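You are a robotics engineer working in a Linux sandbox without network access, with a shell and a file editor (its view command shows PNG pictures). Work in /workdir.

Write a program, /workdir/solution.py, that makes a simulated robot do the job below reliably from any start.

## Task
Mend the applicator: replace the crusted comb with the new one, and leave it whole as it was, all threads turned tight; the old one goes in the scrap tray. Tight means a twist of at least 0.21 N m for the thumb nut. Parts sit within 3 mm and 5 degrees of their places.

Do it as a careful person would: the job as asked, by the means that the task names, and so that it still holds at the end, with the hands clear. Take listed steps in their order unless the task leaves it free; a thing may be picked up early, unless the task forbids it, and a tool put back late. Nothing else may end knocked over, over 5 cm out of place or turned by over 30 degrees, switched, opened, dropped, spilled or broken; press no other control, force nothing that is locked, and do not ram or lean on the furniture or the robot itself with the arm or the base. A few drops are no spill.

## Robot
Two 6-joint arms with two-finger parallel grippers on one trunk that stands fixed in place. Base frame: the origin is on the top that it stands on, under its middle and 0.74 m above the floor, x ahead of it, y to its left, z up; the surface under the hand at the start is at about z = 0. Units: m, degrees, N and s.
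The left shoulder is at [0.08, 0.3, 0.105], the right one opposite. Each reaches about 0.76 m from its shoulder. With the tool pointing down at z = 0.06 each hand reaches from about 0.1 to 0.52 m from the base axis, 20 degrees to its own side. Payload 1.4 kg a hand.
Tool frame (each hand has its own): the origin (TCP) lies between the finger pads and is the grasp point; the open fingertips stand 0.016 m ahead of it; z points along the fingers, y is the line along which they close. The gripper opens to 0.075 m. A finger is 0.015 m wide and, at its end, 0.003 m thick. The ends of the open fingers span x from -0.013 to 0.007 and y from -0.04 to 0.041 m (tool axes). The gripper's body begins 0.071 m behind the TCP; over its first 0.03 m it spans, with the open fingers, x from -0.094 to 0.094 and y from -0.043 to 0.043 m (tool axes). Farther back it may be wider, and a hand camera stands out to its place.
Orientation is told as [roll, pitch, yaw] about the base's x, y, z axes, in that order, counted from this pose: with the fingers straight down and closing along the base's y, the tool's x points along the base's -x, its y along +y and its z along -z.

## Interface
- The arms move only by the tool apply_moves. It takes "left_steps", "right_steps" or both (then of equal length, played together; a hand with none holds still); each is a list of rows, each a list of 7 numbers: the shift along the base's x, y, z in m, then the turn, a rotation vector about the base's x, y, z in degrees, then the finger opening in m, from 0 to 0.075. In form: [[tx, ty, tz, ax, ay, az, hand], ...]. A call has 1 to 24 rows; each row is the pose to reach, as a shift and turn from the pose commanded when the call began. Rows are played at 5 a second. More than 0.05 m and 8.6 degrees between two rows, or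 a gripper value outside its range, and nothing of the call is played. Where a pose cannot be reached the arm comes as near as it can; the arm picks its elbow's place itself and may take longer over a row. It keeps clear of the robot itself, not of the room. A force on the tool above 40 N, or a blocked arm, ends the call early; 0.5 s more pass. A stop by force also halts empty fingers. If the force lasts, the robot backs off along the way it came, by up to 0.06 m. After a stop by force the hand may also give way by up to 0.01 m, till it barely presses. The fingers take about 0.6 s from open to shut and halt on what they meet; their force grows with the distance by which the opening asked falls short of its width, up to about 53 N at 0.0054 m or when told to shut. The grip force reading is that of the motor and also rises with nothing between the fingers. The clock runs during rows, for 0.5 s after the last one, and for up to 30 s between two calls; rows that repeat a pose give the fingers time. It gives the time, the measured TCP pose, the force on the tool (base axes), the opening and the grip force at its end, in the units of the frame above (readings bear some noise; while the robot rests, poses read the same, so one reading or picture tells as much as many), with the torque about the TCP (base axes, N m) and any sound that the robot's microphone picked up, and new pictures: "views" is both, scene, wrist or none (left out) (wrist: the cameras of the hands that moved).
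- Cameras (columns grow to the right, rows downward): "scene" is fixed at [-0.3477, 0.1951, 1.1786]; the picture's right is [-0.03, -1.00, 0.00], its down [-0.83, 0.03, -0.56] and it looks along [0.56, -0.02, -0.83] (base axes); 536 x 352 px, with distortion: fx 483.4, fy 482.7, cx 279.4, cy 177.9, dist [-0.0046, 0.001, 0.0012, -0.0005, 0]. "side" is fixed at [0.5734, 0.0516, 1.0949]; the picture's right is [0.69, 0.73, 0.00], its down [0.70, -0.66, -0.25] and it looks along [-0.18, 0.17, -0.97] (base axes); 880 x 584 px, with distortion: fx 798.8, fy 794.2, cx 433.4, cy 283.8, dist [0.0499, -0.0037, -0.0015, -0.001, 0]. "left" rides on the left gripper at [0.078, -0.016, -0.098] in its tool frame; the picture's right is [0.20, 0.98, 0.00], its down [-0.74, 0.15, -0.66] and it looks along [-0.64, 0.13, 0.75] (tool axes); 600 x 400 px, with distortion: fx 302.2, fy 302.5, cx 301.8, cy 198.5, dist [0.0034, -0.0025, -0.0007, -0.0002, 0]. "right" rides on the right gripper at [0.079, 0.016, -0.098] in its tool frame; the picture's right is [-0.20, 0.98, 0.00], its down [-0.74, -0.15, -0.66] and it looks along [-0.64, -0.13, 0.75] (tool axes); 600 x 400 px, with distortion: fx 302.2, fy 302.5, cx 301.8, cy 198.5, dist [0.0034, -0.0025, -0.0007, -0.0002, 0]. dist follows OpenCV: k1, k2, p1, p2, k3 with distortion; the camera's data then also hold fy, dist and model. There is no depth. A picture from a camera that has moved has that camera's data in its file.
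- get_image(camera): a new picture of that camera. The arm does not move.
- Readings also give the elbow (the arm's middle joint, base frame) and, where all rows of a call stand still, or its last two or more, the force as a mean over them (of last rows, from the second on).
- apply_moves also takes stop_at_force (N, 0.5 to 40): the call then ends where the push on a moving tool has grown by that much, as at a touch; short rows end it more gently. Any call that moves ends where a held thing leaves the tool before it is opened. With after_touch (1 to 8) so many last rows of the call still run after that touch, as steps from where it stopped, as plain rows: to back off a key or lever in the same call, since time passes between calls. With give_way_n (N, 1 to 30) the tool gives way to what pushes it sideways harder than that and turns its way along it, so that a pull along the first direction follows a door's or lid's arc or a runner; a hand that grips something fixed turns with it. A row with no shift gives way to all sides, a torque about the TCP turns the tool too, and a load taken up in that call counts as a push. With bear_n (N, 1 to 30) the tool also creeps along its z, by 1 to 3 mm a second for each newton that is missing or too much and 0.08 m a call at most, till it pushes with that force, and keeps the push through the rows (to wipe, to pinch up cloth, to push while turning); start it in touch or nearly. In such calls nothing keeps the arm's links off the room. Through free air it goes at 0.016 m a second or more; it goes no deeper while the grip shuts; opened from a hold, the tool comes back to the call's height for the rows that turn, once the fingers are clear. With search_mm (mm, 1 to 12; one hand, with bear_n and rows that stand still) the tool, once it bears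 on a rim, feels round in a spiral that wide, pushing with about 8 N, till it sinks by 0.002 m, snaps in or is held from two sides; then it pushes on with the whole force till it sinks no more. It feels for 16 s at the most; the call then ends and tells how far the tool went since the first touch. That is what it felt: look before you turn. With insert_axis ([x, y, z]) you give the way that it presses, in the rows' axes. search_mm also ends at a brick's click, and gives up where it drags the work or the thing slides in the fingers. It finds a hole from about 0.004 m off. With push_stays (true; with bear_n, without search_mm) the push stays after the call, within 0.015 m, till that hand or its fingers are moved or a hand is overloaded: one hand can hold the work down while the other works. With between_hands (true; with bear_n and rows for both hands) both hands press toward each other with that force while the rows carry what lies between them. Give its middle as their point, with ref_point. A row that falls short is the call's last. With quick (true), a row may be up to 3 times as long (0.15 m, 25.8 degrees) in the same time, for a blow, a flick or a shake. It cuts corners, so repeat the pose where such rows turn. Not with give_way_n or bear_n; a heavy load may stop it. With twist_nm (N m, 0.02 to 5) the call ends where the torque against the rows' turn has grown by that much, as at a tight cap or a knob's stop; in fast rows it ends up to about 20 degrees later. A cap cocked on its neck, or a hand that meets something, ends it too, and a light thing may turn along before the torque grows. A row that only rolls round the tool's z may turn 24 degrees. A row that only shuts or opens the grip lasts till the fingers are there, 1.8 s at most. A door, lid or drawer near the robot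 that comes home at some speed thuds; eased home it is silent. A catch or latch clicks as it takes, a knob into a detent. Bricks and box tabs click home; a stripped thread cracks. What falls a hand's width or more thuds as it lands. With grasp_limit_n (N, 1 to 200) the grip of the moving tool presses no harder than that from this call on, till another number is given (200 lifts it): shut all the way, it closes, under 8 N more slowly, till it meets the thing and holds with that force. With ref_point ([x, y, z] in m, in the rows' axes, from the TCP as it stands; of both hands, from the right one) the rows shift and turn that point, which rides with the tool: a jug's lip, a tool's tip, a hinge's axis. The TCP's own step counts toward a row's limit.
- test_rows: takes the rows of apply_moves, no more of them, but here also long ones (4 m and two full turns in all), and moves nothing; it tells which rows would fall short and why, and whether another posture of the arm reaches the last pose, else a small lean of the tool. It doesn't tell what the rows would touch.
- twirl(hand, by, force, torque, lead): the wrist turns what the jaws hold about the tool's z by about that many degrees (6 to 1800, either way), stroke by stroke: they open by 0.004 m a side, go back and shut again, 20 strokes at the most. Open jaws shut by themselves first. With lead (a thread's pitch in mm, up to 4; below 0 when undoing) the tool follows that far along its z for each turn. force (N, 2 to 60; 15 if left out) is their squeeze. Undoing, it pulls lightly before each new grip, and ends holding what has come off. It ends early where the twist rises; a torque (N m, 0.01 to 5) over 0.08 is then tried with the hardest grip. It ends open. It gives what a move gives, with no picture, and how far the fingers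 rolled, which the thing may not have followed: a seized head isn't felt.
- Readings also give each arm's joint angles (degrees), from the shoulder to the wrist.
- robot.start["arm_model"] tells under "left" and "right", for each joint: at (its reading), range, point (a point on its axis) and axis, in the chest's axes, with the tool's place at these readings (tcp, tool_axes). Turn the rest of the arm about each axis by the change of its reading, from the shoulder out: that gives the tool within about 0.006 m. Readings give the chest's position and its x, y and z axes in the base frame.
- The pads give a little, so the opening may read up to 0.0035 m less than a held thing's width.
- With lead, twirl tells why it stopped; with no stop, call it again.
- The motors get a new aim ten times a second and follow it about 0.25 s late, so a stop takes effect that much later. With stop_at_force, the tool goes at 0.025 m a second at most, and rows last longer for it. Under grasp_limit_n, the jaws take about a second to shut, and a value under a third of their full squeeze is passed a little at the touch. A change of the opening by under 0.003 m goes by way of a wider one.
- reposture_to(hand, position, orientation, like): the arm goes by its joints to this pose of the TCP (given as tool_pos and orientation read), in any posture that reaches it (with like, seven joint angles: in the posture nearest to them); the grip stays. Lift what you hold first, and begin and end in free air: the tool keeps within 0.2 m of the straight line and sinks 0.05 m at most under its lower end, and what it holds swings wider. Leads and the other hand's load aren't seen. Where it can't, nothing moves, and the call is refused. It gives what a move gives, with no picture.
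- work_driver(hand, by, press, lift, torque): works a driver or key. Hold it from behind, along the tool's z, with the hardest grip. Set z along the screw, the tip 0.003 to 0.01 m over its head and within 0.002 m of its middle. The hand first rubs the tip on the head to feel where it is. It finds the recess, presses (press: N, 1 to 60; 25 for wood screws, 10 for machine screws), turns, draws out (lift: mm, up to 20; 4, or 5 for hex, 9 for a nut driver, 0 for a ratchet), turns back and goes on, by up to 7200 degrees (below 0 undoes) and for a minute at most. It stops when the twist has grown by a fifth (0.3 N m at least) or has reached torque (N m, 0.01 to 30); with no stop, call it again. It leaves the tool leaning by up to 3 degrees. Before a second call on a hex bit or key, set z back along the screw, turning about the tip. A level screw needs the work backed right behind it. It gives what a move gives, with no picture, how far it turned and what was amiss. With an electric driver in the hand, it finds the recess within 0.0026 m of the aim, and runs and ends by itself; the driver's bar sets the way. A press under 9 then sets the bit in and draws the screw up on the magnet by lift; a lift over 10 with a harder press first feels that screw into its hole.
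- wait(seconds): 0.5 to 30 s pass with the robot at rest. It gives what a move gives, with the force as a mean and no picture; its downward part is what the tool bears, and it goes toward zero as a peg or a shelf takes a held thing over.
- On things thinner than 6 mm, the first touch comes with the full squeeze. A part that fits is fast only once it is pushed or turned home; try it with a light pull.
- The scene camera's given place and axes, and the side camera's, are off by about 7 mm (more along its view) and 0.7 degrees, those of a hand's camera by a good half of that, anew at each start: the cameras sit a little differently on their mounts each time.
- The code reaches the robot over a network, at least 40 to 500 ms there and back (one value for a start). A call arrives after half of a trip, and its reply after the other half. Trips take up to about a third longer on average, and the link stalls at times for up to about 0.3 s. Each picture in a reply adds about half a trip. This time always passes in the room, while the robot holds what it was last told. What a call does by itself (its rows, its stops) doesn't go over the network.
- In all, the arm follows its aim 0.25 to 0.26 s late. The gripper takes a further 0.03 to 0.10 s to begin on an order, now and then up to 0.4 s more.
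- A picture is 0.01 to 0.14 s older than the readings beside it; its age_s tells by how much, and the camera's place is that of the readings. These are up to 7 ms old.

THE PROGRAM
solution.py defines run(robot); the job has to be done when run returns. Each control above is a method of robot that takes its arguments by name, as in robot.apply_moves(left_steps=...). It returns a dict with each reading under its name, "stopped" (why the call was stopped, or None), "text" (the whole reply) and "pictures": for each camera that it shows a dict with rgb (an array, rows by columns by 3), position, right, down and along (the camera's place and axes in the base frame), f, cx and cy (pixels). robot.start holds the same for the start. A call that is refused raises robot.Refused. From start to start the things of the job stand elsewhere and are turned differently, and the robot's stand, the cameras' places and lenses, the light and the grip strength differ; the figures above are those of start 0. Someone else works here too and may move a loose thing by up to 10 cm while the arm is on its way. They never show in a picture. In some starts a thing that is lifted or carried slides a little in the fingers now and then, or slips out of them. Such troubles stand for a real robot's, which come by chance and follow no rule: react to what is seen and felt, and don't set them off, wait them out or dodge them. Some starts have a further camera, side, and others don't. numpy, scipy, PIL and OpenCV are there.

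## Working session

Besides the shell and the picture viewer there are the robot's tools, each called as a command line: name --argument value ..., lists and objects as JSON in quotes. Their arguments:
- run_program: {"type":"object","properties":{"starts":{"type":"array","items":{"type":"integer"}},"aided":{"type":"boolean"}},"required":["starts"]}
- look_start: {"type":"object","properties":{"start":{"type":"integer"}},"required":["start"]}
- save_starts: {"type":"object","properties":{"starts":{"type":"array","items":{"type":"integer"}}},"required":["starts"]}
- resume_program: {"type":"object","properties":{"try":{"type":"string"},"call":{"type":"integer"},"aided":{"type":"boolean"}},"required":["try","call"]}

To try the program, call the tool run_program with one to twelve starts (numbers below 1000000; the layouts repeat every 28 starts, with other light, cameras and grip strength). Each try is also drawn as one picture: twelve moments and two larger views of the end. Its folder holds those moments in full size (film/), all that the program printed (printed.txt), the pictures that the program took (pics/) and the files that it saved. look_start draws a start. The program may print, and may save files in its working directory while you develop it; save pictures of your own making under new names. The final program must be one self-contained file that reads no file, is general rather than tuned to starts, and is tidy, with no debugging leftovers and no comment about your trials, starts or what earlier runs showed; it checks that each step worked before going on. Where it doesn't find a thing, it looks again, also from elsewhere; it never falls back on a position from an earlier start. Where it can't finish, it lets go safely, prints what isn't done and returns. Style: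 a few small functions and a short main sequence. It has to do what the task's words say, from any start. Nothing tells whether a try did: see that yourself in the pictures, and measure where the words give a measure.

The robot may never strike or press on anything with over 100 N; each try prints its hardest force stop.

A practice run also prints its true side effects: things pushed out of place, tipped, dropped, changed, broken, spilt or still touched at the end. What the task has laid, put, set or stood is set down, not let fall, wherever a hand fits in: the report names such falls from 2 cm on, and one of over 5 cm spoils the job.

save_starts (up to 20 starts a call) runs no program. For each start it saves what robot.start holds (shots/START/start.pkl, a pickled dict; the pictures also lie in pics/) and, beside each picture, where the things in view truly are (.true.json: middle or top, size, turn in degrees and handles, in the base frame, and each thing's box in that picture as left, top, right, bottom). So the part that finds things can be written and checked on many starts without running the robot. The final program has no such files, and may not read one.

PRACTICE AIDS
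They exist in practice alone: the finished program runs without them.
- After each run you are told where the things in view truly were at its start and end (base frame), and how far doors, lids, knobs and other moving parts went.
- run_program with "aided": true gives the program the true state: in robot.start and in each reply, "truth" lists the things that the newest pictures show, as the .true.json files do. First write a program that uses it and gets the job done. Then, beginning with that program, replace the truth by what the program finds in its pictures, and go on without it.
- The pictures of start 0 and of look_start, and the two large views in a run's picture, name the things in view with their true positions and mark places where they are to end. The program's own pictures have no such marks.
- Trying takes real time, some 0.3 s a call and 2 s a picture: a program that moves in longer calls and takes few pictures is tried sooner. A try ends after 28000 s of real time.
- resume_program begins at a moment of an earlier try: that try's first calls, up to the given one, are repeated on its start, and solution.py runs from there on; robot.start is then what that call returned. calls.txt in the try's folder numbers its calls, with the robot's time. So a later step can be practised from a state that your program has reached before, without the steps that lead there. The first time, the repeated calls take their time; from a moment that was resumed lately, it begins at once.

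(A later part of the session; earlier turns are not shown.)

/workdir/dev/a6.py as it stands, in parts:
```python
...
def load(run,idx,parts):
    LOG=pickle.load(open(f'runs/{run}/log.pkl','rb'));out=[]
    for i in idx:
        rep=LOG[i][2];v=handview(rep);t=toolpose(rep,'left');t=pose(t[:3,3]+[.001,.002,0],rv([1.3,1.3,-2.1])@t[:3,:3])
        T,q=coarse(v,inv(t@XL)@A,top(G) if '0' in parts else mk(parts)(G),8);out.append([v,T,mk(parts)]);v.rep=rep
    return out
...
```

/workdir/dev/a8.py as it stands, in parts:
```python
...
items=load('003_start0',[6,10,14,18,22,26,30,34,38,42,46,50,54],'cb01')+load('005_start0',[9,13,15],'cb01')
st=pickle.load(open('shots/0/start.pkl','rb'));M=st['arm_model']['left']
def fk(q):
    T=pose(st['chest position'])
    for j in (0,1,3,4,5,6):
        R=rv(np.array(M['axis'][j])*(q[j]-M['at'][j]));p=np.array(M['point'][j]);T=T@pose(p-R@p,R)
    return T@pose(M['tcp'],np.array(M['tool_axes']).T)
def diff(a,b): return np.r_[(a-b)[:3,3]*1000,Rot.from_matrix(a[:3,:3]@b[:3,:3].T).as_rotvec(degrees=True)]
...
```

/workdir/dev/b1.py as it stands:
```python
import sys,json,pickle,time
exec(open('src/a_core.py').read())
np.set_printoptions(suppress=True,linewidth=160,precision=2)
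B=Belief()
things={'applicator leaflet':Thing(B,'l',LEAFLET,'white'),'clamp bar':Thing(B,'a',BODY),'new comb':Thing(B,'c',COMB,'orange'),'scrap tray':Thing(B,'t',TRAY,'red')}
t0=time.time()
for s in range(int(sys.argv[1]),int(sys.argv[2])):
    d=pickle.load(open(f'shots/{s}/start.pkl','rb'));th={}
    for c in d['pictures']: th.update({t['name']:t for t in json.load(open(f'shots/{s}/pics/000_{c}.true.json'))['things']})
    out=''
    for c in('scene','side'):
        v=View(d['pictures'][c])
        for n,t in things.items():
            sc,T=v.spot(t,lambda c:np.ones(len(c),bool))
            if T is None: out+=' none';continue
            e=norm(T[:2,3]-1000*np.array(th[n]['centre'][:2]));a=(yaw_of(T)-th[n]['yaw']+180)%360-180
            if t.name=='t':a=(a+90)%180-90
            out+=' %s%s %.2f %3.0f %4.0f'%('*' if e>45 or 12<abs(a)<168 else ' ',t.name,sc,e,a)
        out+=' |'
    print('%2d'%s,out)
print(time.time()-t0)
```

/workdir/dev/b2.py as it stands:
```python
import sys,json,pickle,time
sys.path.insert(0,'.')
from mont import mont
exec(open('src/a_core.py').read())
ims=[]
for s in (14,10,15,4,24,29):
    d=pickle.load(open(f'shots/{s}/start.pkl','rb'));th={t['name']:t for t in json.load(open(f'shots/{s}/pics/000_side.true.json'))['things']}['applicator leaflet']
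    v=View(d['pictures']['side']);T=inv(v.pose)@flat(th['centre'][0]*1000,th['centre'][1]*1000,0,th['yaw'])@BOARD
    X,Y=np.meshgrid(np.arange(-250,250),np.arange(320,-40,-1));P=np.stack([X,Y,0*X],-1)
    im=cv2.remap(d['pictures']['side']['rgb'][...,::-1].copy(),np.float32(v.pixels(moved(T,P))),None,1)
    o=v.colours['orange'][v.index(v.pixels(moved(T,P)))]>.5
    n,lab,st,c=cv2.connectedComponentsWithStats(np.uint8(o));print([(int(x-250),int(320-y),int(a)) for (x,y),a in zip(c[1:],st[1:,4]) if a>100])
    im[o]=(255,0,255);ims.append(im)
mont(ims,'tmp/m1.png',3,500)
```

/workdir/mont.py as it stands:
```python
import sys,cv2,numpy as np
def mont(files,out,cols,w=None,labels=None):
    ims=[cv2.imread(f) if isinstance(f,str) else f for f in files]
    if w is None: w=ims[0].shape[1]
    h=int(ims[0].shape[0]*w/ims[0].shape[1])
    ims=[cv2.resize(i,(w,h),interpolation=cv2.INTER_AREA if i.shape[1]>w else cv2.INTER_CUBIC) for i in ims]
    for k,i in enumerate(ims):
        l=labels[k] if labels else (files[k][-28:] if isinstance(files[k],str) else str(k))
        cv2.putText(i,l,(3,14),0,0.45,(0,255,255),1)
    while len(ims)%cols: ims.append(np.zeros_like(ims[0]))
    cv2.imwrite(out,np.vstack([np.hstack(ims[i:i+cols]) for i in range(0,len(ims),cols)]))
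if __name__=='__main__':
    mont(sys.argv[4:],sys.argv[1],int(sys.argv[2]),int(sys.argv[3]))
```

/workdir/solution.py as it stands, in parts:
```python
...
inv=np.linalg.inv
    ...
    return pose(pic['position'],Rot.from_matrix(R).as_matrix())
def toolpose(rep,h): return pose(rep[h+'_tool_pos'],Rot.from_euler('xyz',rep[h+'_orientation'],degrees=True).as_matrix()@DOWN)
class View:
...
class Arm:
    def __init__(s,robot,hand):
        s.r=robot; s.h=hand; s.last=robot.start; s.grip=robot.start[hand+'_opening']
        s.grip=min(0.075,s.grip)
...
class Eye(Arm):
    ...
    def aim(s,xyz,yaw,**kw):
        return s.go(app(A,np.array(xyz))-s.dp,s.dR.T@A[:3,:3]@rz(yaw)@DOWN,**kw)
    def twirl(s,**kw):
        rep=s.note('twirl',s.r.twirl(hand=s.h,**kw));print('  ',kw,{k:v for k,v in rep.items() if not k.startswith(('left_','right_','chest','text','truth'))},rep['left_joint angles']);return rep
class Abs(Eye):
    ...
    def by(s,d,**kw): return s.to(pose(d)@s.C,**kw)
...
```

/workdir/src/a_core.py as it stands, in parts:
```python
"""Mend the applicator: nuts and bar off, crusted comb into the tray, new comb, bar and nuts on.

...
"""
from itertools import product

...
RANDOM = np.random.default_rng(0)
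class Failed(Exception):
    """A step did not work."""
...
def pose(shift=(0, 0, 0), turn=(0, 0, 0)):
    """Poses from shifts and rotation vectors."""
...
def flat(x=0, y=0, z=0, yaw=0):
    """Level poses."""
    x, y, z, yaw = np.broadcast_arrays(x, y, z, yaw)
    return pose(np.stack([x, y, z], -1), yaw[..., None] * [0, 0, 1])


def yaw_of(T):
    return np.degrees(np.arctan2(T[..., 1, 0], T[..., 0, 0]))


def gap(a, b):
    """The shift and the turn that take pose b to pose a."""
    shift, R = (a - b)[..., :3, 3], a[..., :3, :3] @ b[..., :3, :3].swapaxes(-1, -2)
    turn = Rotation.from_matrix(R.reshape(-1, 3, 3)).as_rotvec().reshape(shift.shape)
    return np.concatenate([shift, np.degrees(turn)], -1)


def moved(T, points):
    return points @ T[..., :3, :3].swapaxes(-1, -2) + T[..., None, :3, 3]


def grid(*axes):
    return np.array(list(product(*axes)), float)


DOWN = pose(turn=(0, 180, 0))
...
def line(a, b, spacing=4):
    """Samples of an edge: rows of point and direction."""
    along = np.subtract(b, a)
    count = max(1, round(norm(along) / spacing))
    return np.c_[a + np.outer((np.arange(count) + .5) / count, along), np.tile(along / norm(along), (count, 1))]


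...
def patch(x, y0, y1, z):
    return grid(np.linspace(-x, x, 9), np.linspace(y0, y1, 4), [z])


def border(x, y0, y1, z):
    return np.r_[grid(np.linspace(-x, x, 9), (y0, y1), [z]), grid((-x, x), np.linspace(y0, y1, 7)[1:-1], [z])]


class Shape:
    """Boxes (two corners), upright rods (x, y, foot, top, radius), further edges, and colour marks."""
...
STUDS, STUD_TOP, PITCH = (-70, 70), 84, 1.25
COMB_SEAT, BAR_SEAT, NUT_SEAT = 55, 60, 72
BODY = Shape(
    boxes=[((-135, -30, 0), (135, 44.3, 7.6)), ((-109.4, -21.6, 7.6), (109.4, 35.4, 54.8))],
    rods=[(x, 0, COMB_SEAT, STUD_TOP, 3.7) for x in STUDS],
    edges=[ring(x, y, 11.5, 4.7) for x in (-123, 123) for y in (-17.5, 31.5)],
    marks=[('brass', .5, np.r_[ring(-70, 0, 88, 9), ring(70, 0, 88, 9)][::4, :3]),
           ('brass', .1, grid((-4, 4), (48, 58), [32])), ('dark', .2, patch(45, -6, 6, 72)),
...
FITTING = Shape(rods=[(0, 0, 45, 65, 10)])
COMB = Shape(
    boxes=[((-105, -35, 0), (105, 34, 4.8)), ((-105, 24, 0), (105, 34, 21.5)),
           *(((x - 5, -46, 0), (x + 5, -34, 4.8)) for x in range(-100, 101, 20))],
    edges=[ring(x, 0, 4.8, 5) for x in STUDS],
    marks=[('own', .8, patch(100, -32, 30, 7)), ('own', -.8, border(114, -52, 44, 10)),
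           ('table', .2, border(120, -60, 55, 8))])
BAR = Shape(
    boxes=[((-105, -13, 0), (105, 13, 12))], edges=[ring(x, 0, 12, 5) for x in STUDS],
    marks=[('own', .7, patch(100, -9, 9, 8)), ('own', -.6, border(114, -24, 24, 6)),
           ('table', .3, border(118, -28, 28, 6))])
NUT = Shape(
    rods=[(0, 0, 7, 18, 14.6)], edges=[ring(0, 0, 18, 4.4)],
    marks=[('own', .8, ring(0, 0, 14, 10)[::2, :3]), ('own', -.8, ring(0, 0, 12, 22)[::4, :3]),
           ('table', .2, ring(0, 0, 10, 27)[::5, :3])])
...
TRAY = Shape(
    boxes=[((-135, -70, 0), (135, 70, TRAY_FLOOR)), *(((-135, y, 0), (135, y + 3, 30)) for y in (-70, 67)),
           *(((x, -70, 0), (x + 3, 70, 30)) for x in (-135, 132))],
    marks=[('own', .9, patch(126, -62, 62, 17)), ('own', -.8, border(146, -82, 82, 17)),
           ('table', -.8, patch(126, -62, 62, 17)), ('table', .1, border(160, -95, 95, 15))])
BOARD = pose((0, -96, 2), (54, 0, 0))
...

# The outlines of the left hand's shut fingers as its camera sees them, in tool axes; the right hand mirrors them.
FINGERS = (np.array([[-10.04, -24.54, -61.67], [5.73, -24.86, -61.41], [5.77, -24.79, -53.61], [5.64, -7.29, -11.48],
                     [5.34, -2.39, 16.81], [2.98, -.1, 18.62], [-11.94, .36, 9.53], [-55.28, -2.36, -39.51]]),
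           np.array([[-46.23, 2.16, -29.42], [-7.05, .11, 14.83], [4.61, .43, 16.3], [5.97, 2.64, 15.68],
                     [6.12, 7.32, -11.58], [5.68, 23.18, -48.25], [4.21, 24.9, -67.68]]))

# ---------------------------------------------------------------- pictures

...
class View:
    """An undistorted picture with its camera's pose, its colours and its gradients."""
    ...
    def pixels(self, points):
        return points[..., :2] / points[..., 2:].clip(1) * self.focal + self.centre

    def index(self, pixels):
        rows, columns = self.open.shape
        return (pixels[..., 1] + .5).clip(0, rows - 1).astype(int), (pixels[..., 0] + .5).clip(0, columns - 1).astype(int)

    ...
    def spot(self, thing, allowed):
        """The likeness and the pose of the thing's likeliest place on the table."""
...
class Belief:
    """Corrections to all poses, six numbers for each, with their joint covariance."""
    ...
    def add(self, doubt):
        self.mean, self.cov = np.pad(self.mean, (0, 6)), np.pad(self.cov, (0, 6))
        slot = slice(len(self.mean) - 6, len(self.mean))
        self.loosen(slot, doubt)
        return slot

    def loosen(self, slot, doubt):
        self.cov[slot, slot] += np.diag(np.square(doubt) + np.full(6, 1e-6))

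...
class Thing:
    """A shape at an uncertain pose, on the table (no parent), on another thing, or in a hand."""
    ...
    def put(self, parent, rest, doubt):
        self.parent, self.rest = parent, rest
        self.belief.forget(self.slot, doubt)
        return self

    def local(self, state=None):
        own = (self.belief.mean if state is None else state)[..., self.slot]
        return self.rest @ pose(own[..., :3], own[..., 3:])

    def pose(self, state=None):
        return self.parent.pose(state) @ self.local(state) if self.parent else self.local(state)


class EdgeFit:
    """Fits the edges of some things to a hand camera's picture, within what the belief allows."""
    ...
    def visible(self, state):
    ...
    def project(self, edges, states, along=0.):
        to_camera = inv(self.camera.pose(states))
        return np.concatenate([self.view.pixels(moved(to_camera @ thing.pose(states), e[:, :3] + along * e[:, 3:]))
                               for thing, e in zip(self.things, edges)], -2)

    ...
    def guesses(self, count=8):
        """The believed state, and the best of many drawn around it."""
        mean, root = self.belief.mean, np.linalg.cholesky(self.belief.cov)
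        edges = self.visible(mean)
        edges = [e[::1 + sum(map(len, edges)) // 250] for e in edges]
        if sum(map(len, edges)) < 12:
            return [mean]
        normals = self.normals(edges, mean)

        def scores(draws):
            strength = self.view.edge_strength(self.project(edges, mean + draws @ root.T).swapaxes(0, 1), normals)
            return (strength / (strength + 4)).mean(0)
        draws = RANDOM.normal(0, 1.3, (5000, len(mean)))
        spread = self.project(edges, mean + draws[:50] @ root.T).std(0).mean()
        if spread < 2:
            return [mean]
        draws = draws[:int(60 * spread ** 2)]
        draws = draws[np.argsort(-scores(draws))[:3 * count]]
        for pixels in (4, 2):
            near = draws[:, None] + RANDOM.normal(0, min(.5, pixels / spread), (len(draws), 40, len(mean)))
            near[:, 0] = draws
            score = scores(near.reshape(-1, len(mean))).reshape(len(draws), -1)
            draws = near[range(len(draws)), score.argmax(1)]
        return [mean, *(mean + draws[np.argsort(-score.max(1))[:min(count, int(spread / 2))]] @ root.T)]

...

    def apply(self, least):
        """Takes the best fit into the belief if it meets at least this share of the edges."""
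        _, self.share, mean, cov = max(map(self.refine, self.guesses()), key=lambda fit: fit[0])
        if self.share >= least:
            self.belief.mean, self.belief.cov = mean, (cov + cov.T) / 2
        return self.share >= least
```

View /workdir/tmp/m1.png

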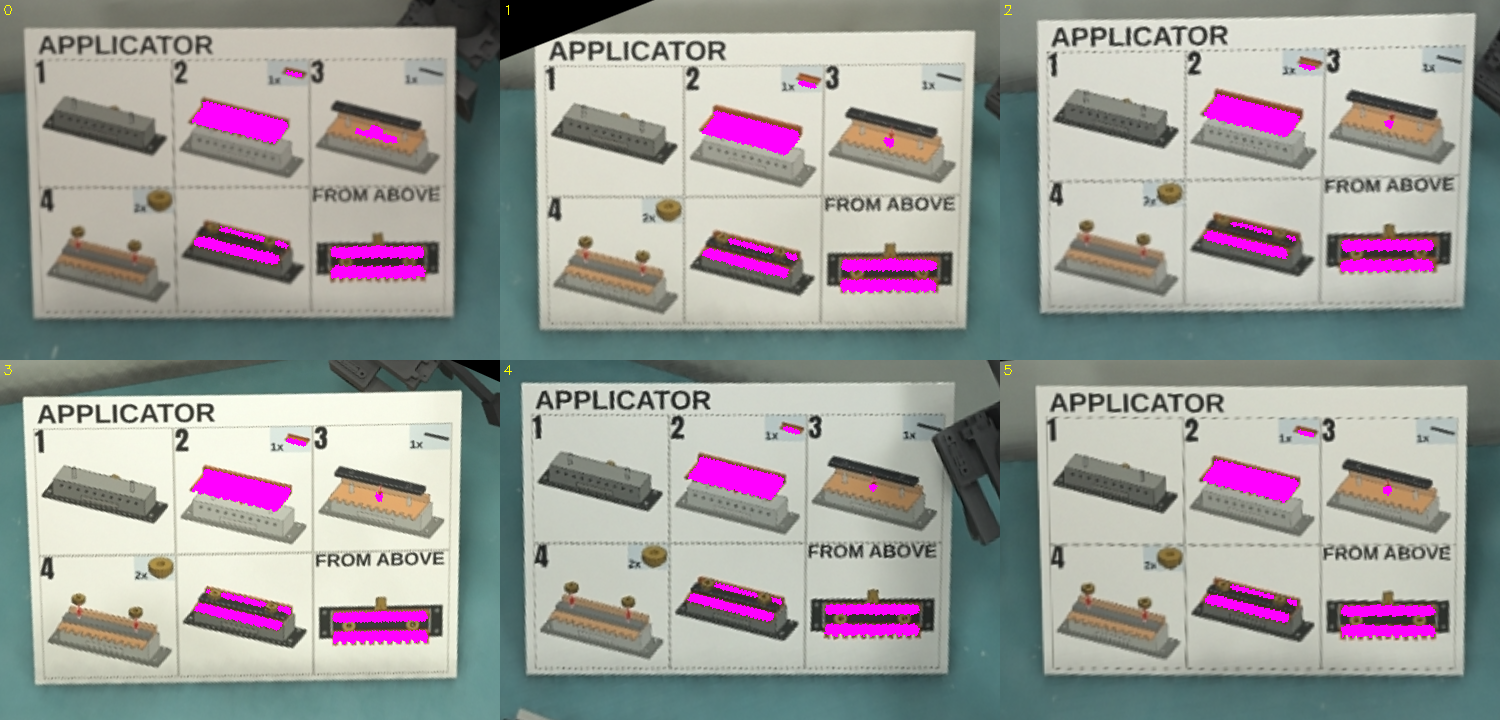

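```bash
cd /workdir; python3 - <<'E'
import re
s=open('src/a_core.py').read()
a=s.index('BOARD = ');b=s.index('# The outlines of the left')
s=s[:a]+'''BOARD = pose((0, -96, 2), (62, 0, 0))
DRAWINGS = np.vstack([line(*ends, 14)[:, :3] for ends in (
    ((-38, 228, 0), (30, 212, 0)), ((-38, 217, 0), (30, 201, 0)), ((-42, 86, 0), (26, 68, 0)),
    ((95, 75, 0), (165, 75, 0)), ((95, 53, 0), (165, 53, 0)))])
LEAFLET = Shape(
    boxes=[((-210, z * .53 - 96, z), (210, 96 - z * .2, z + 27)) for z in range(0, 265, 27)],
    marks=[('orange', .4, moved(BOARD, DRAWINGS)), ('own', .2, moved(BOARD, patch(170, 40, 260, 0))),
           ('own', .4, moved(BOARD, border(202, 8, 289, 0))), ('own', -.3, moved(BOARD, border(220, -10, 307, 0))),
           ('table', -.8, moved(BOARD, patch(202, 8, 289, 0))), ('table', .2, moved(BOARD, patch(200, -25, -8, 0)))])

'''+s[b:]
open('src/a_core.py','w').write(s)
E
export OMP_NUM_THREADS=1; python3 dev/b2.py; python3 dev/b1.py 0 20 > tmp/o1 & python3 dev/b1.py 20 40 > tmp/o2; wait; cat tmp/o1 tmp/o2 | cut -c1-20,73-90 | paste - - - 
```

```text
[(-6, 212, 2209), (126, 199, 370), (-6, 93, 230), (-12, 76, 980), (127, 74, 1140), (127, 52, 1215)]
[(0, 202, 2333), (0, 81, 273), (-4, 63, 974), (136, 60, 1143), (136, 38, 1226)]
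[(-2, 220, 2204), (0, 100, 183), (-5, 82, 898), (133, 82, 1076), (133, 60, 1126)]
[(-5, 210, 2316), (-5, 90, 288), (-10, 72, 941), (128, 71, 1047), (129, 49, 1174)]
[(-13, 217, 2260), (-14, 98, 222), (-19, 79, 876), (120, 77, 1015), (120, 55, 1122)]
[(2, 215, 2225), (1, 97, 222), (-2, 79, 899), (136, 76, 1049), (136, 54, 1118)]
 0   l 1.09   8    1|  l 1.03  11   -0	 1   l 1.09  31    1|  l 1.02   7   -0	 2   l 0.96  12   -2|  l 0.94   9   -0
 3   l 0.99  23   -1|  l 1.05   9   -1	 4   l 1.04   2   -2|  l 1.11   6   -1	 5   l 0.98  10   -1|  l 1.00   1   -1
 6   l 0.97  16    1|  l 1.02  18   -1	 7   l 0.96  19   -0|  l 0.98   8   -2	 8   l 0.87   5    1|  l 0.82  10   -1
 9   l 0.88  21   -0|  l 0.86  11   -1	10   l 1.00   2   -0|  l 1.10  13   -1	11   l 0.89  19   -1|  l 0.61  16   -0
12   l 0.86  17   -3|  l 0.93   5    0	13   l 1.01   7   -2|  l 1.05  11   -1	14   l 0.99  11   -1|  l 1.12  11   -0
15   l 1.02  18   -1|  l 1.10   4    1	16   l 0.87  25   -2|  l 0.99  10    0	17   l 1.06  18    0|  l 1.13   4    0
18   l 1.06   2    1|  l 1.13   9    0	19   l 0.99   9    0|  l 0.93   5   -0	19.322399377822876
20   l 0.59  30    3|  l 0.62   4   -0	21   l 0.67   1    0|  l 1.02  18   -1	22   l 0.67   6   -2|  l 0.91   5    0
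23   l 1.08  11    0|  l 1.11   9    1	24   l 1.00  26    1|  l 1.10  16   -1	25   l 0.87  40   -2|  l 0.88   5   -1
26   l 0.61  24   -8|  l 0.85  26   -1	27   l 1.05   3   -0|  l 1.05   8   -1	28   l 1.01  15   -0|  l 1.08   6    1
29   l 1.08   8   -1|  l 1.11   6   -1	30   l 1.05  18    0|  l 0.99   2    0	31  *l 0.43  28  125|  l 0.99   5   -0
32   l 1.00   9    2|  l 1.02  10    0	33   l 1.00  24   -1|  l 0.96   5   -2	34   l 1.03  12    0|  l 1.02   2   -0
35   l 0.81   8   -1|  l 1.02  11    0	36   l 0.88  24   -0|  l 0.95   9   -1	37   l 0.70  24    2|  l 0.93   8   -1
38   l 1.05   7   -1|  l 1.09  10   -0	39   l 0.96   3   -2|  l 0.99  11   -1	19.245373964309692
```

```bash
cd /workdir; python3 - <<'E'
s=open('src/a_core.py').read()
s=s.replace("from itertools import product","from itertools import accumulate, product")
s=s.replace("draws = RANDOM.normal(0, 1.3, (5000, len(mean)))","draws = RANDOM.normal(0, RANDOM.uniform(.1, 1.8, (5000, 1)), (5000, len(mean)))")
a=s.index("    def apply(self, least):")
s=s[:a]+'''    def best(self):
        return max(map(self.refine, self.guesses()), key=lambda fit: fit[0])

    def apply(self, least=.42):
        """Takes the best fit into the belief if it meets at least this share of the edges."""
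        _, share, mean, cov = self.best()
        if share >= least:
            self.belief.mean, self.belief.cov = mean, (cov + cov.T) / 2
        return share >= least
'''
open('src/a_core.py','w').write(s)
E
cat > src/b_arm.py <<'E'


# ---------------------------------------------------------------- arms

WIDE = 75


class Arm:
    """One arm. It truly stands where its joints, each off by an unknown angle, put it, give or take some slop."""
    JOINTS = [0, 1, 3, 4, 5, 6]

    def __init__(self, robot, side, belief):
        self.robot, self.side, self.belief, self.held, self.opening = robot, side, belief, None, WIDE
        self.mirror = np.array([1, 1 if side == 'left' else -1, 1])
        model, chest = robot.start['arm_model'][side], pose(1000 * np.array(robot.start['chest position']))
        chest[:3, :3] = np.transpose(robot.start['chest axes'])
        self.home, limits, pivots, axes = (np.array(model[k])[self.JOINTS] for k in ('at', 'range', 'point', 'axis'))
        self.low, self.high = limits[:, 0] + [3, 3, 20, 1, 3, 6], limits[:, 1] - [3, 3, 10, 1, 3, 6]
        self.pivots, self.axes = moved(chest, 1000 * pivots), axes @ chest[:3, :3].T
        self.tool = chest @ pose(1000 * np.array(model['tcp']),
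                                 Rotation.from_matrix(np.transpose(model['tool_axes'])).as_rotvec(degrees=True))
        self.levers = np.radians(np.cross(self.axes, self.tool[:3, 3] - self.pivots))
        self.offsets, self.slop = belief.add([.4, .7, .7, 2.5, 2.5, 2.5]), belief.add([3, 3, 4, .5, .5, .5])
        self.note(robot.start)
        self.aim = self.seen_at = self.read
        self.camera = Thing(belief, 'camera').put(self, inv(self.read) @ View(robot.start['pictures'][side]).pose,
                                                  [2.5, 2.5, 5, .3, .3, .3])
        outline = [line(a, b, 2) for finger in self.fingers(WIDE) for a, b in zip(finger, finger[1:])]
        self.jaws = Thing(belief, 'fingers', Shape(edges=outline)).put(self, pose(), 0)

    def note(self, reply):
        self.reply, self.width = reply, 1000 * reply[self.side + '_opening']
        turn = Rotation.from_euler('xyz', reply[self.side + '_orientation'], degrees=True).as_rotvec(degrees=True)
        self.read = pose(1000 * np.array(reply[self.side + '_tool_pos']), turn) @ DOWN
        self.q = np.array(reply[self.side + '_joint angles'])[self.JOINTS]
        slopes = self.slopes(self.q)
        self.q += np.linalg.solve(slopes @ slopes.T + .1 * np.eye(6), slopes @ gap(self.read, self.reading(self.q)))

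    def links(self, q):
        turns = pose(self.pivots, self.axes * (q - self.home)[..., None]) @ pose(-self.pivots)
        return np.stack(list(accumulate(np.moveaxis(turns, -3, 0), np.matmul)), -3)

    def reading(self, q):
        return self.links(q)[..., -1, :, :] @ self.tool

    def slopes(self, q):
        links = self.links(q)
        axes = (links[..., :3, :3] @ self.axes[..., None])[..., 0]
        levers = (links[..., -1:, :, :] @ self.tool)[..., :3, 3] - moved(links, self.pivots[:, None])[..., 0, :]
        return np.concatenate([np.radians(np.cross(axes, levers)), axes], -1)

    def pose(self, state=None, q=None):
        """The tool's true pose."""
        state = self.belief.mean if state is None else state
        offsets, slop = state[..., self.offsets], state[..., self.slop]
        tool = self.reading((self.q if q is None else q) + offsets)
        return pose(slop[..., :3] - offsets @ self.levers) @ tool @ pose(turn=slop[..., 3:])

    def solve(self, goals):
        """Joint angles for these true poses. Where one is out of reach, the tool leans to get there."""
        def bearing(T):
            return np.degrees(np.arctan2(T[..., 1, 3] - self.pivots[0, 1], T[..., 0, 3] - self.pivots[0, 0]))
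        swing = bearing(goals) - bearing(self.tool)
        q = np.zeros(swing.shape + (6,)) + self.home
        q[..., 0] += swing * self.axes[0, 2]
        q[..., 5] = (q[..., 5] + (yaw_of(goals) - yaw_of(self.tool) - swing) * np.sign(self.axes[5, 2]) + 180) % 360 - 180
        weights = np.array([1, 1, 1, .4, .4, 3])
        for _ in range(14):
            q = q.clip(self.low, self.high)
            slopes, miss = self.slopes(q) * weights, gap(goals, self.pose(q=q)) * weights
            for _ in range(3):
                step = np.linalg.solve(slopes @ slopes.swapaxes(-1, -2) + .01 * np.eye(6), slopes @ miss[..., None])[..., 0]
                slopes = slopes * ~((q <= self.low) & (step < 0) | (q >= self.high) & (step > 0))[..., None]
            q = q + step / (abs(step).max(-1, keepdims=True) / 20).clip(1)
        return q.clip(self.low, self.high)

    def fingers(self, opening):
        return [(finger + [0, sign * opening / 2, 0]) * self.mirror for finger, sign in zip(FINGERS, (-1, 1))]

    def spheres(self, q, opening):
        """Centres and radii of spheres that cover the arm beyond its shoulder, the hand and what it holds."""
        pivots = moved(self.links(q), self.pivots[:, None])[..., 0, :]
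        limbs = np.stack([np.interp([1.6, 2, 2.3, 2.6, 3, 4, 5], range(6), row) for row in np.eye(6)], 1) @ pivots
        hand = [(78, -16 * self.mirror[1], -105, 28), *grid((-70, -20), (-42, 0, 42), [-98], [30]),
                *((x, sign * (opening / 2 + y), z, r) for sign in (-1, 1)
                  for x, y, z, r in ((-2, 0, 9, 9), (-12, 0, -15, 16), (-25, 6, -45, 26)))]
        if self.held:
            hand += [(*point, 1) for point in moved(self.held.local(), self.held.shape.outline((0, 0, 999))[::16, :3])]
        hand = np.array(hand)
        return np.concatenate([limbs, moved(self.pose(q=q), hand[:, :3])], -2), np.r_[[42] * 7, hand[:, 3]]

    def view(self, picture=None):
        """A picture from the hand's camera, with the hand itself masked out."""
        view = View(picture or self.robot.get_image(camera=self.side)['pictures'][self.side])
        way, self.seen_at = gap(self.read, self.seen_at), self.read
        self.belief.loosen(self.slop, (.5 + norm(way) / 120) * np.array([1, 1, 1, .25, .25, .25]))
        if self.width > WIDE - 1:
            EdgeFit(view, self.camera, [self.jaws], []).apply()
        hand = np.zeros_like(view.open)
        hand[int(.79 * len(hand)):] = 1
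        for finger in self.fingers(self.width):
            cv2.fillPoly(hand, [np.int32(view.pixels(moved(inv(self.camera.local()), finger)))], 1)
        view.open[cv2.dilate(hand, np.ones((11, 11))) > 0] = 0
        view.pose = self.camera.pose()
        return view

    def play(self, aims, openings=None, **limits):
        """Goes through these poses, given as they will be read. False if that ended early."""
        openings = np.broadcast_to(self.opening if openings is None else openings, len(aims))
        for part in np.array_split(np.arange(len(aims)), -(-len(aims) // 24)):
            rows = np.c_[gap(np.array(aims)[part], self.aim), openings[part]] / [1000, 1000, 1000, 1, 1, 1, 1000]
            self.note(self.robot.apply_moves(**{self.side + '_steps': rows.tolist()}, **limits))
            self.aim, self.opening = aims[part[-1]], openings[part[-1]]
            if self.reply['stopped'] or any(key.startswith(self.side + ' hand') for key in self.reply):
                self.aim = self.read
                return False
        return True

    def follow(self, path, pace=30, opening=None):
        """Goes along a path of joint angles, by about this many mm a row."""
        fine = np.stack([np.interp(np.linspace(0, len(path) - 1, 600), range(len(path)), q) for q in np.transpose(path)], 1)
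        aims = self.reading(fine)
        lag = np.linspace(gap(self.aim, aims[0]), 0, len(aims))
        aims[:, :3, :3], aims[:, :3, 3] = (pose(turn=lag[:, 3:]) @ aims)[:, :3, :3], aims[:, :3, 3] + lag[:, :3]
        steps = gap(aims[1:], aims[:-1])
        rows = np.cumsum(np.maximum(norm(steps[:, :3], axis=1) / pace, norm(steps[:, 3:], axis=1) / 7.5) + 1e-9)
        ends = np.linspace(0, rows[-1], int(rows[-1]) + 2)[1:]
        return self.play(aims[1 + np.searchsorted(rows, ends).clip(None, len(rows) - 1)], opening)

    def slide(self, goal, pace=15, opening=None):
        """Goes straight to a true pose."""
        start = self.pose()
        way = np.linspace(0, gap(goal, start), 5)[1:]
        poses = pose(start[:3, 3] + way[:, :3], way[:, 3:]) @ pose(-start[:3, 3]) @ start
        return self.follow([self.q, *self.solve(poses)], pace, opening)

    def settle(self, goal, within=1., axes=(1, 1, 1, 1, 1, 1)):
        """Goes to a true pose, and makes up for what friction and load leave over."""
        self.slide(goal)
        for _ in range(5):
            miss = gap(self.read, self.reading(self.solve(goal))) * axes
            if norm(miss * [1, 1, .5, .5, .5, 1]) < within:
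                return True
            miss = .6 * miss.clip(-4, 4)
            self.aim = pose(self.aim[:3, 3] + miss[:3], miss[3:]) @ pose(-self.aim[:3, 3]) @ self.aim
            self.slide(goal)
        return False

    def grip(self, opening):
        self.play([self.aim], opening)
E
cat > src/c_job.py <<'E'


# ---------------------------------------------------------------- the bench

# How unsure a pose is, along and about the thing's own axes.
SPOTTED, LAID, SEATED, IN_HAND = [9, 9, .2, .2, .2, 6], [4, 4, .2, .2, .2, 3], [1, 1, .2, .2, .1, .6], [3, 1, 3, 1.5, 3, 1]
GRIPS = {COMB: (29, 25, 10), BAR: (0, 20, 26), NUT: (0, 23, 29.5)}  # y and z of the grasp, and the width there


class Bench:
    """The things and the arms: finding, looking, and getting about without touching anything."""

    def __init__(self, robot):
        self.robot, belief = robot, Belief()
        self.arms = [Arm(robot, side, belief) for side in ('left', 'right')]
        self.body, self.fitting = Thing(belief, 'applicator', BODY), Thing(belief, 'fitting', FITTING)
        self.old, self.new = Thing(belief, 'crusted comb', COMB, 'grey'), Thing(belief, 'new comb', COMB, 'orange')
        self.bar = Thing(belief, 'clamp bar', BAR, 'dark')
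        self.nuts = [Thing(belief, name, NUT, 'brass') for name in ('first nut', 'second nut')]
        self.tray, self.leaflet = Thing(belief, 'scrap tray', TRAY, 'red'), Thing(belief, 'leaflet', LEAFLET, 'white')
        feet = [[(x - a, y - b, 0), (x + a, y + b, top)] for x, y, _ in (arm.pivots[0] for arm in self.arms)
                for a, b, top in ((38, 102, 8), (42, 42, 150))]
        self.stand = Thing(belief, 'robot', Shape(feet, [(0, 0, 0, 45, 48), (-10, 0, 45, 900, 36)])).put(None, pose(), 0)
        self.things = [self.body, self.fitting, self.old, self.new, self.bar, *self.nuts, self.tray, self.leaflet, self.stand]
        self.frames = {arm: arm.view(robot.start['pictures'][arm.side]) for arm in self.arms}
        self.fixed = [name for name in robot.start['pictures'] if name not in ('left', 'right')]
        self.views = [View(robot.start['pictures'][name]) for name in self.fixed]

    def standing(self, *but):
        return [t for t in self.things if t.rest is not None and t.parent not in self.arms and t not in but]

    def assembly(self):
        return [t for t in self.standing() if self.body in (t, t.parent)]

    def group(self, thing):
        return self.assembly() if thing in self.assembly() else [thing]

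    def distance(self, points, *but):
        return np.min([t.shape.distance(moved(inv(t.pose()), points)) for t in self.standing(*but)], 0)

    def clearance(self, arm, q, opening, *but):
        centres, radii = arm.spheres(q, opening)
        other = self.arms[self.arms[0] is arm]
        others, their_radii = other.spheres(other.q, other.opening)
        between = (norm(centres[..., None, :] - others, axis=-1) - their_radii).min(-1)
        return (np.minimum(self.distance(centres, *but), between - 15) - radii).min(-1)

    def effort(self, arm, goals, opening, *but):
        """How awkward these tool poses are for the arm; infinite where it cannot take them."""
        q = arm.solve(goals)
        reached, effort = abs(gap(goals, arm.pose(q=q))).max(-1) < .5, np.full(goals.shape[:-2], np.inf)
        if reached.any():
            room, slack = self.clearance(arm, q[reached], opening, *but), np.minimum(q - arm.low, arm.high - q)[reached]
            effort[reached] = np.where(room > 3, (30 - room).clip(0) + 8 * (1 - slack / [9, 9, 15, 3, 9, 15]).clip(0).sum(-1), np.inf)
        return effort + 60 * (arm is not self.arms[0])

    def travel(self, arm, goal, opening=None):
        """Goes to these joint angles by a way that keeps clear of everything."""
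        shares = np.linspace(0, 1, 25)[:, None]
        bends = np.sin(np.pi * shares ** [.5, 1, 2])
        best, widest = np.zeros((1, 3, 6)), max(arm.width, opening or 0)
        for spread in (0, 14, 8, 5, 3):
            tries = np.r_[best, best + RANDOM.normal(0, spread, (30 * (spread > 0), 3, 6)) * [.4, 1, 1, .5, .1, .4]]
            paths = (arm.q + shares * (goal - arm.q) + bends @ tries).clip(np.minimum(arm.low, arm.q), np.maximum(arm.high, arm.q))
            centres, radii = arm.spheres(paths, widest)
            room = np.minimum(self.clearance(arm, paths, widest), (centres[..., 2] - radii).min(-1))
            length = norm(np.diff(centres, axis=1), axis=-1).max(-1)
            pick = (length * (1 + ((30 - room[:, 1:]).clip(0) / 8) ** 3)).sum(1).argmin()
            best, room = tries[[pick]], room[pick]
            if room.min() > min(25, room[0] - 1, room[-1] - 1):
                break
        if room.min() < min(3, room[0] - 3):
            raise Failed('there is no clear way for the arm')
        if not arm.follow(paths[pick], opening=opening):
            raise Failed('the arm was stopped on its way')

    def sees(self, arm, view, things):
        blockers = self.standing(self.leaflet, self.stand) + [arm.held] * bool(arm.held)
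        return EdgeFit(view, arm.camera, things, blockers)

    def look(self, arm, thing=None):
        """Measures what the hand holds, and the thing. False if the thing is not where it was."""
        view = arm.view()
        if arm.held:
            arm.held.put(arm, arm.held.local(), IN_HAND)
            if not self.holds(arm, arm.held) or not self.sees(arm, view, [arm.held]).apply():
                raise Failed(f'the {arm.held.name} does not sit in the hand')
        return not thing or self.sees(arm, view, self.group(thing)).apply()

    @staticmethod
    def holds(arm, thing):
        return -4 < arm.width - GRIPS[thing.shape][2] < 2.5

    def viewpoint(self, thing):
        """The arm and the joint angles that show most of the thing."""
        place, choices = thing.pose(), []
        for arm in self.arms:
            back, height, yaw = grid((0, .15, .3), (135, 175), range(0, 360, 20)).T
            x, y = (place[:2, 3] + back[:, None] * (arm.pivots[0, :2] - place[:2, 3])).T
            q = arm.solve(flat(x, y, height, yaw + RANDOM.uniform(0, 20)) @ DOWN)
            points = moved(inv(arm.pose(q=q) @ arm.camera.local()) @ place, thing.shape.marks[-1][2])
            frame = self.frames[arm]
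            merit = (frame.open[frame.index(frame.pixels(points))].mean(1) - points[..., 2].mean(1) / 600
                     - (25 - self.clearance(arm, q, WIDE)).clip(0) / 15 - .6 * (arm is not self.arms[0]))
            choices.append((merit.max(), arm, q[merit.argmax()]))
        return max(choices, key=lambda choice: choice[0])[1:]

    def sightings(self, thing, views, least):
        found = [view.spot(thing, lambda points: self.distance(points, *self.group(thing), self.tray) > 5) for view in views]
        return [place for likeness, place in sorted(found, key=lambda pair: -pair[0]) if likeness > least]

    def surveys(self):
        """Fresh pictures, each time with the arm somewhere else."""
        arm = self.arms[0]
        for bearing, reach, yaw in ((40, 230, -40), (-25, 220, -25), (-55, 250, -55), (15, 220, 15), (0, 300, -90)):
            stand = flat(*arm.pivots[0, :2], yaw=bearing * arm.mirror[1]) @ flat(reach, 0, 230, (yaw - bearing) * arm.mirror[1])
            self.travel(arm, arm.solve(stand @ DOWN), WIDE)
            views = [arm.view(), *(View(self.robot.get_image(camera=name)['pictures'][name]) for name in self.fixed)]
            self.views += views
            yield views

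    def recognise(self, arm, thing):
        """Looks for the thing from where the hand is, either way round."""
        view = arm.view()
        for place in self.sightings(thing, [view], .3):
            def merit(rest):
                return self.sees(arm, view, self.group(thing.put(None, rest, SPOTTED))).best()[0]
            thing.put(None, max((place, place @ flat(yaw=180)), key=merit), SPOTTED)
            return self.sees(arm, view, self.group(thing)).apply()
        return False

    def find(self, thing, views=()):
        """Spots the thing from afar and makes sure of it from close by."""
        for batch in chain([views], self.surveys()):
            for place in self.sightings(thing, batch, .35)[:2]:
                arm, q = self.viewpoint(thing.put(None, place, SPOTTED))
                self.travel(arm, q, WIDE)
                if self.recognise(arm, thing):
                    return
        raise Failed(f'the {thing.name} was not found')

    def survey(self):
        """Finds the leaflet, which is only in the way, then the applicator, the new comb and the tray."""
        next(self.surveys())
        for thing in (self.leaflet, self.body):
            for place in self.sightings(thing, self.views, .5)[:1]:
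                thing.put(None, place, SPOTTED)
        self.fitting.put(self.body, pose((0, 0, 30), (-90, 0, 0)), [.2, .5, .5, 0, 0, 0])
        self.old.put(self.body, flat(z=COMB_SEAT), SEATED)
        self.bar.put(self.body, flat(z=BAR_SEAT), SEATED)
        for nut, x in zip(self.nuts, STUDS):
            nut.put(self.body, flat(x, 0, NUT_SEAT), .2)
        for thing in (self.tray, self.body, self.new):
            self.find(thing, self.views)
E
cat > dev/tail.py <<'E'


# ================================================================ development hooks
import pickle, time, os
np.set_printoptions(suppress=True, linewidth=200, precision=1)
LOGF = open('log.txt', 'w'); CALLS = [0]; PICS = [0]; LASTTRUTH = [None]; BENCH = [None]; T0 = time.time(); SIMT = [0]
def log(*a): print('%3d %5.0f' % (CALLS[0], SIMT[0]), *a, file=LOGF, flush=True)
class Spy:
    def __init__(s, robot): s.r = robot; s.start = robot.start; s.Refused = robot.Refused
    def __getstate__(s): return {}
    def apply_moves(s, **k): CALLS[0] += 1; r = s.r.apply_moves(**k); SIMT[0] = r['t']; return r
    def wait(s, **k): CALLS[0] += 1; return s.r.wait(**k)
    def get_image(s, **k):
        CALLS[0] += 1; r = s.r.get_image(**k); LASTTRUTH[0] = r.get('truth'); return r
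def wrap(cls, name):
    def deco(f):
        old = getattr(cls, name); setattr(cls, name, lambda *a, **k: f(old, *a, **k))
    return deco
@wrap(View, '__init__')
def _(old, s, p): old(s, p); s.picture = p; s.call = CALLS[0]
View.__getstate__ = lambda s: (s.picture, s.pose, s.open)
def _set(s, st): s.__init__(st[0]); s.pose, s.open = st[1:]
View.__setstate__ = _set
@wrap(Arm, 'play')
def _(old, s, aims, *a, **k):
    import sys
    ok = old(s, aims, *a, **k); r = s.reply; h = s.side
    f = sys._getframe(2); names = []
    while f and len(names) < 3:
        if f.f_code.co_name not in ('follow', '_', '<lambda>'): names.append(f.f_code.co_name)
        f = f.f_back
    log(h[0], '<'.join(names), len(aims), 'at', s.pose()[:3, 3], 'err', gap(s.read, aims[-1]), 'F', r[h + '_force'], 'Mz', r[h + '_moment'][2], 'w %.1f' % s.width, r[h + '_finger_force'], 'j', s.q[3:], k or '', r['stopped'] or '',
        {k: v for k, v in r.items() if not k.startswith(('left_', 'right_', 'chest', 't', 'pictures', 'stopped'))} or '')
    return ok
@wrap(EdgeFit, 'best')
def _(old, s):
    t = time.process_time(); before = s.belief.mean.copy(); r = old(s); v = s.view
    state = r[2] if r[2] is not None else before
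    th = s.things[0]; arm = s.camera.parent
    d = gap(inv(arm.pose(state)) @ th.pose(state), inv(arm.pose(before)) @ th.pose(before))
    edges = s.visible(state); n = sum(map(len, edges))
    log('   fit', th.name, len(s.things), 'n', n, 'merit %.0f share %.2f' % r[:2], 'change', d, 'local', gap(th.local(state) @ (DOWN if th.parent else pose()), pose()) if th.name != 'fingers' else state[s.camera.slot], 'off', state[arm.offsets], '%.1fs' % (time.process_time() - t))
    if not hasattr(v, 'im'): v.im = cv2.resize(v.picture['rgb'][..., ::-1], None, fx=2, fy=2, interpolation=cv2.INTER_CUBIC)
    if n:
        for u in s.project(edges, state): cv2.circle(v.im, tuple(np.round(((u + .5) * 2 - .5) * 16).astype(int).tolist()), 14, (0, 255, 255) if r[1] > .42 else (255, 0, 255), -1, cv2.LINE_AA, 4)
    cv2.imwrite('fit%03d.jpg' % v.call, v.im)
    return r
def traced(cls, *names):
    for name in names:
        def f(old, s, *a, name=name, **k):
            log('>', name, *[x.name for x in a if isinstance(x, Thing)]); t = time.process_time()
            try: return old(s, *a, **k)
            except Failed as e: log('!! FAILED', name, e); raise
        if hasattr(cls, name): wrap(cls, name)(f)
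traced(Bench, 'find', 'recognise')
E
cat > dev/x1.py <<'E'
def run(robot):
    b = Bench(Spy(robot))
    b.survey()
    for t in (b.body, b.new, b.tray, b.leaflet): print(t.name, t.pose()[:3, 3], yaw_of(t.pose()).round(1), end='; ')
E
sed -i 's/^from itertools import accumulate, product/from itertools import accumulate, chain, product/' src/a_core.py
cat > dev/fake.py <<'E'
# kinematic stand-in for the robot: shows start pictures only
import pickle,sys,os,time
src=open('solution.py').read();os.makedirs('tmp/fake',exist_ok=True)
start=pickle.load(open(f'shots/{sys.argv[1]}/start.pkl','rb'));os.chdir('tmp/fake');exec(src)
class Fake:
    class Refused(Exception):pass
    def __init__(s):
        s.start=start;s.arms={h:Arm(s,h,Belief()) for h in('left','right')};s.rep={k:v for k,v in start.items() if k not in('arm_model','pictures')}
    def apply_moves(s,**k):
        for h,a in s.arms.items():
            if h+'_steps' in k:
                rows=np.array(k[h+'_steps']);assert len(rows)<=24;r=rows[-1];T=pose(a.aim[:3,3]+r[:3]*1000,r[3:6])@pose(-a.aim[:3,3])@a.aim;a.aim=T;q=a.solve(T);T=a.reading(q)
                s.rep={**s.rep,h+'_tool_pos':T[:3,3]/1000,h+'_orientation':Rotation.from_matrix((T@DOWN)[:3,:3]).as_euler('xyz',degrees=True),h+'_opening':r[6],h+'_joint angles':np.insert(q,2,0),'t':s.rep['t']+.2*len(rows)+.7}
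        return s.rep
    def get_image(s,camera):return {'pictures':start['pictures']}
t=time.time()
try:run(Fake())
finally:print(time.time()-t)
E
cat src/a_core.py src/b_arm.py src/c_job.py dev/tail.py dev/x1.py > solution.py; python3 dev/fake.py 0 2>&1 | tail -8; head -20 tmp/fake/log.txt
```

```text
    try:run(Fake())
        ~~~^^^^^^^^
  File "<string>", line 743, in run
  File "<string>", line 685, in survey
  File "<string>", line 702, in <lambda>
  File "<string>", line 737, in f
  File "<string>", line 671, in find
Failed: the scrap tray was not found
  0     0    fit fingers 1 n 174 merit 90 share 0.83 change [-0. -0.  0.  0. -0. -0.] local [ 2.4 -1.  -8.8  0.1  0.2  0.1] off [0. 0. 0. 0. 0. 0.] 0.5s
  0     0    fit fingers 1 n 174 merit 110 share 0.94 change [ 0.  0. -0.  0. -0. -0.] local [-0.1  0.4  4.2  0.   0.   0.2] off [-0. -0.  0.  0. -0.  0.] 0.4s
  1     2 l travel<surveys<survey 9 at [236.2 447.8 229.5] err [-0. -0. -0.  0. -0.  0.] F [0.9, 0.6, -0.3] Mz 0.04 w 75.0 0.0 j [ 87.   92.4 -68.3]   
  2     2    fit fingers 1 n 174 merit 94 share 0.84 change [ 0.  0.  0.  0. -0.  0.] local [ 2.3 -0.9 -8.9  0.2  0.3  0.2] off [0. 0. 0. 0. 0. 0.] 0.0s
  4     2 > find scrap tray
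  5     8 l travel<find<f 24 at [592.4 411.8 133.4] err [-0.  -0.  -0.   0.  -0.2  0. ] F [0.9, 0.6, -0.3] Mz 0.04 w 75.0 0.0 j [ 85.7  58.9 103. ]   
  5     8 > recognise scrap tray
  6     8    fit fingers 1 n 174 merit 96 share 0.85 change [ 0.  0.  0.  0. -0.  0.] local [ 2.2 -0.8 -8.9  0.2  0.3  0.2] off [ 0. -0.  0.  0.  0. -0.] 0.1s
  7     9 l travel<find<f 1 at [590.5 406.4 133.4] err [-0.  -0.  -0.   0.  -0.2  0. ] F [0.9, 0.6, -0.3] Mz 0.04 w 75.0 0.0 j [85.8 54.9 97.5]   
  7     9 > recognise scrap tray
  8     9    fit fingers 1 n 174 merit 96 share 0.85 change [ 0.  0.  0.  0. -0.  0.] local [ 2.2 -0.7 -8.9  0.2  0.3  0.2] off [0. 0. 0. 0. 0. 0.] 0.1s
  9    14 l travel<surveys<find 23 at [236.2 447.8 229.5] err [-0. -0. -0.  0. -0. -0.] F [0.9, 0.6, -0.3] Mz 0.04 w 75.0 0.0 j [ 87.   92.4 -68.3]   
 10    14    fit fingers 1 n 174 merit 96 share 0.85 change [ 0.  0.  0.  0. -0.  0.] local [ 2.1 -0.7 -8.9  0.3  0.4  0.2] off [0. 0. 0. 0. 0. 0.] 0.1s
 13    16 l travel<find<f 8 at [450.1 383.7 174.8] err [-0. -0. -0.  0. -0. -0.] F [0.9, 0.6, -0.3] Mz 0.04 w 75.0 0.0 j [ 87.   90.9 -55.6]   
 13    16 > recognise scrap tray
 14    16    fit fingers 1 n 174 merit 97 share 0.85 change [ 0.  0.  0.  0. -0.  0.] local [ 2.1 -0.7 -8.9  0.3  0.4  0.2] off [0. 0. 0. 0. 0. 0.] 0.1s
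 14    16    fit scrap tray 1 n 445 merit -29 share 0.24 change [-6.5 13.7  4.2  0.3 -0.1  2.8] local [753.9 186.8  -0.    0.    0.  -12.1] off [-0.  -0.  -0.1 -0.1 -0.1 -0.5] 1.2s
 14    16    fit scrap tray 1 n 442 merit -36 share 0.22 change [-4.1 13.4  3.6  0.4 -0.7  0.8] local [751.4 188.1  -0.   -0.    0.  169.4] off [ 0.  -0.  -0.  -0.1  0.5 -0.9] 1.1s
 14    16    fit scrap tray 1 n 424 merit -27 share 0.24 change [-4.2 16.2  0.  -1.8  0.1  1.5] local [751.7 186.9  -0.    0.   -0.  -10.5] off [ 0.   0.   0.   0.9 -0.8 -0.3] 1.0s
 15    19 l travel<find<f 8 at [498.3 321.  134.8] err [-0. -0. -0.  0. -0.  0.] F [0.9, 0.6, -0.3] Mz 0.04 w 75.0 0.0 j [87.  90.   1.2]   
```

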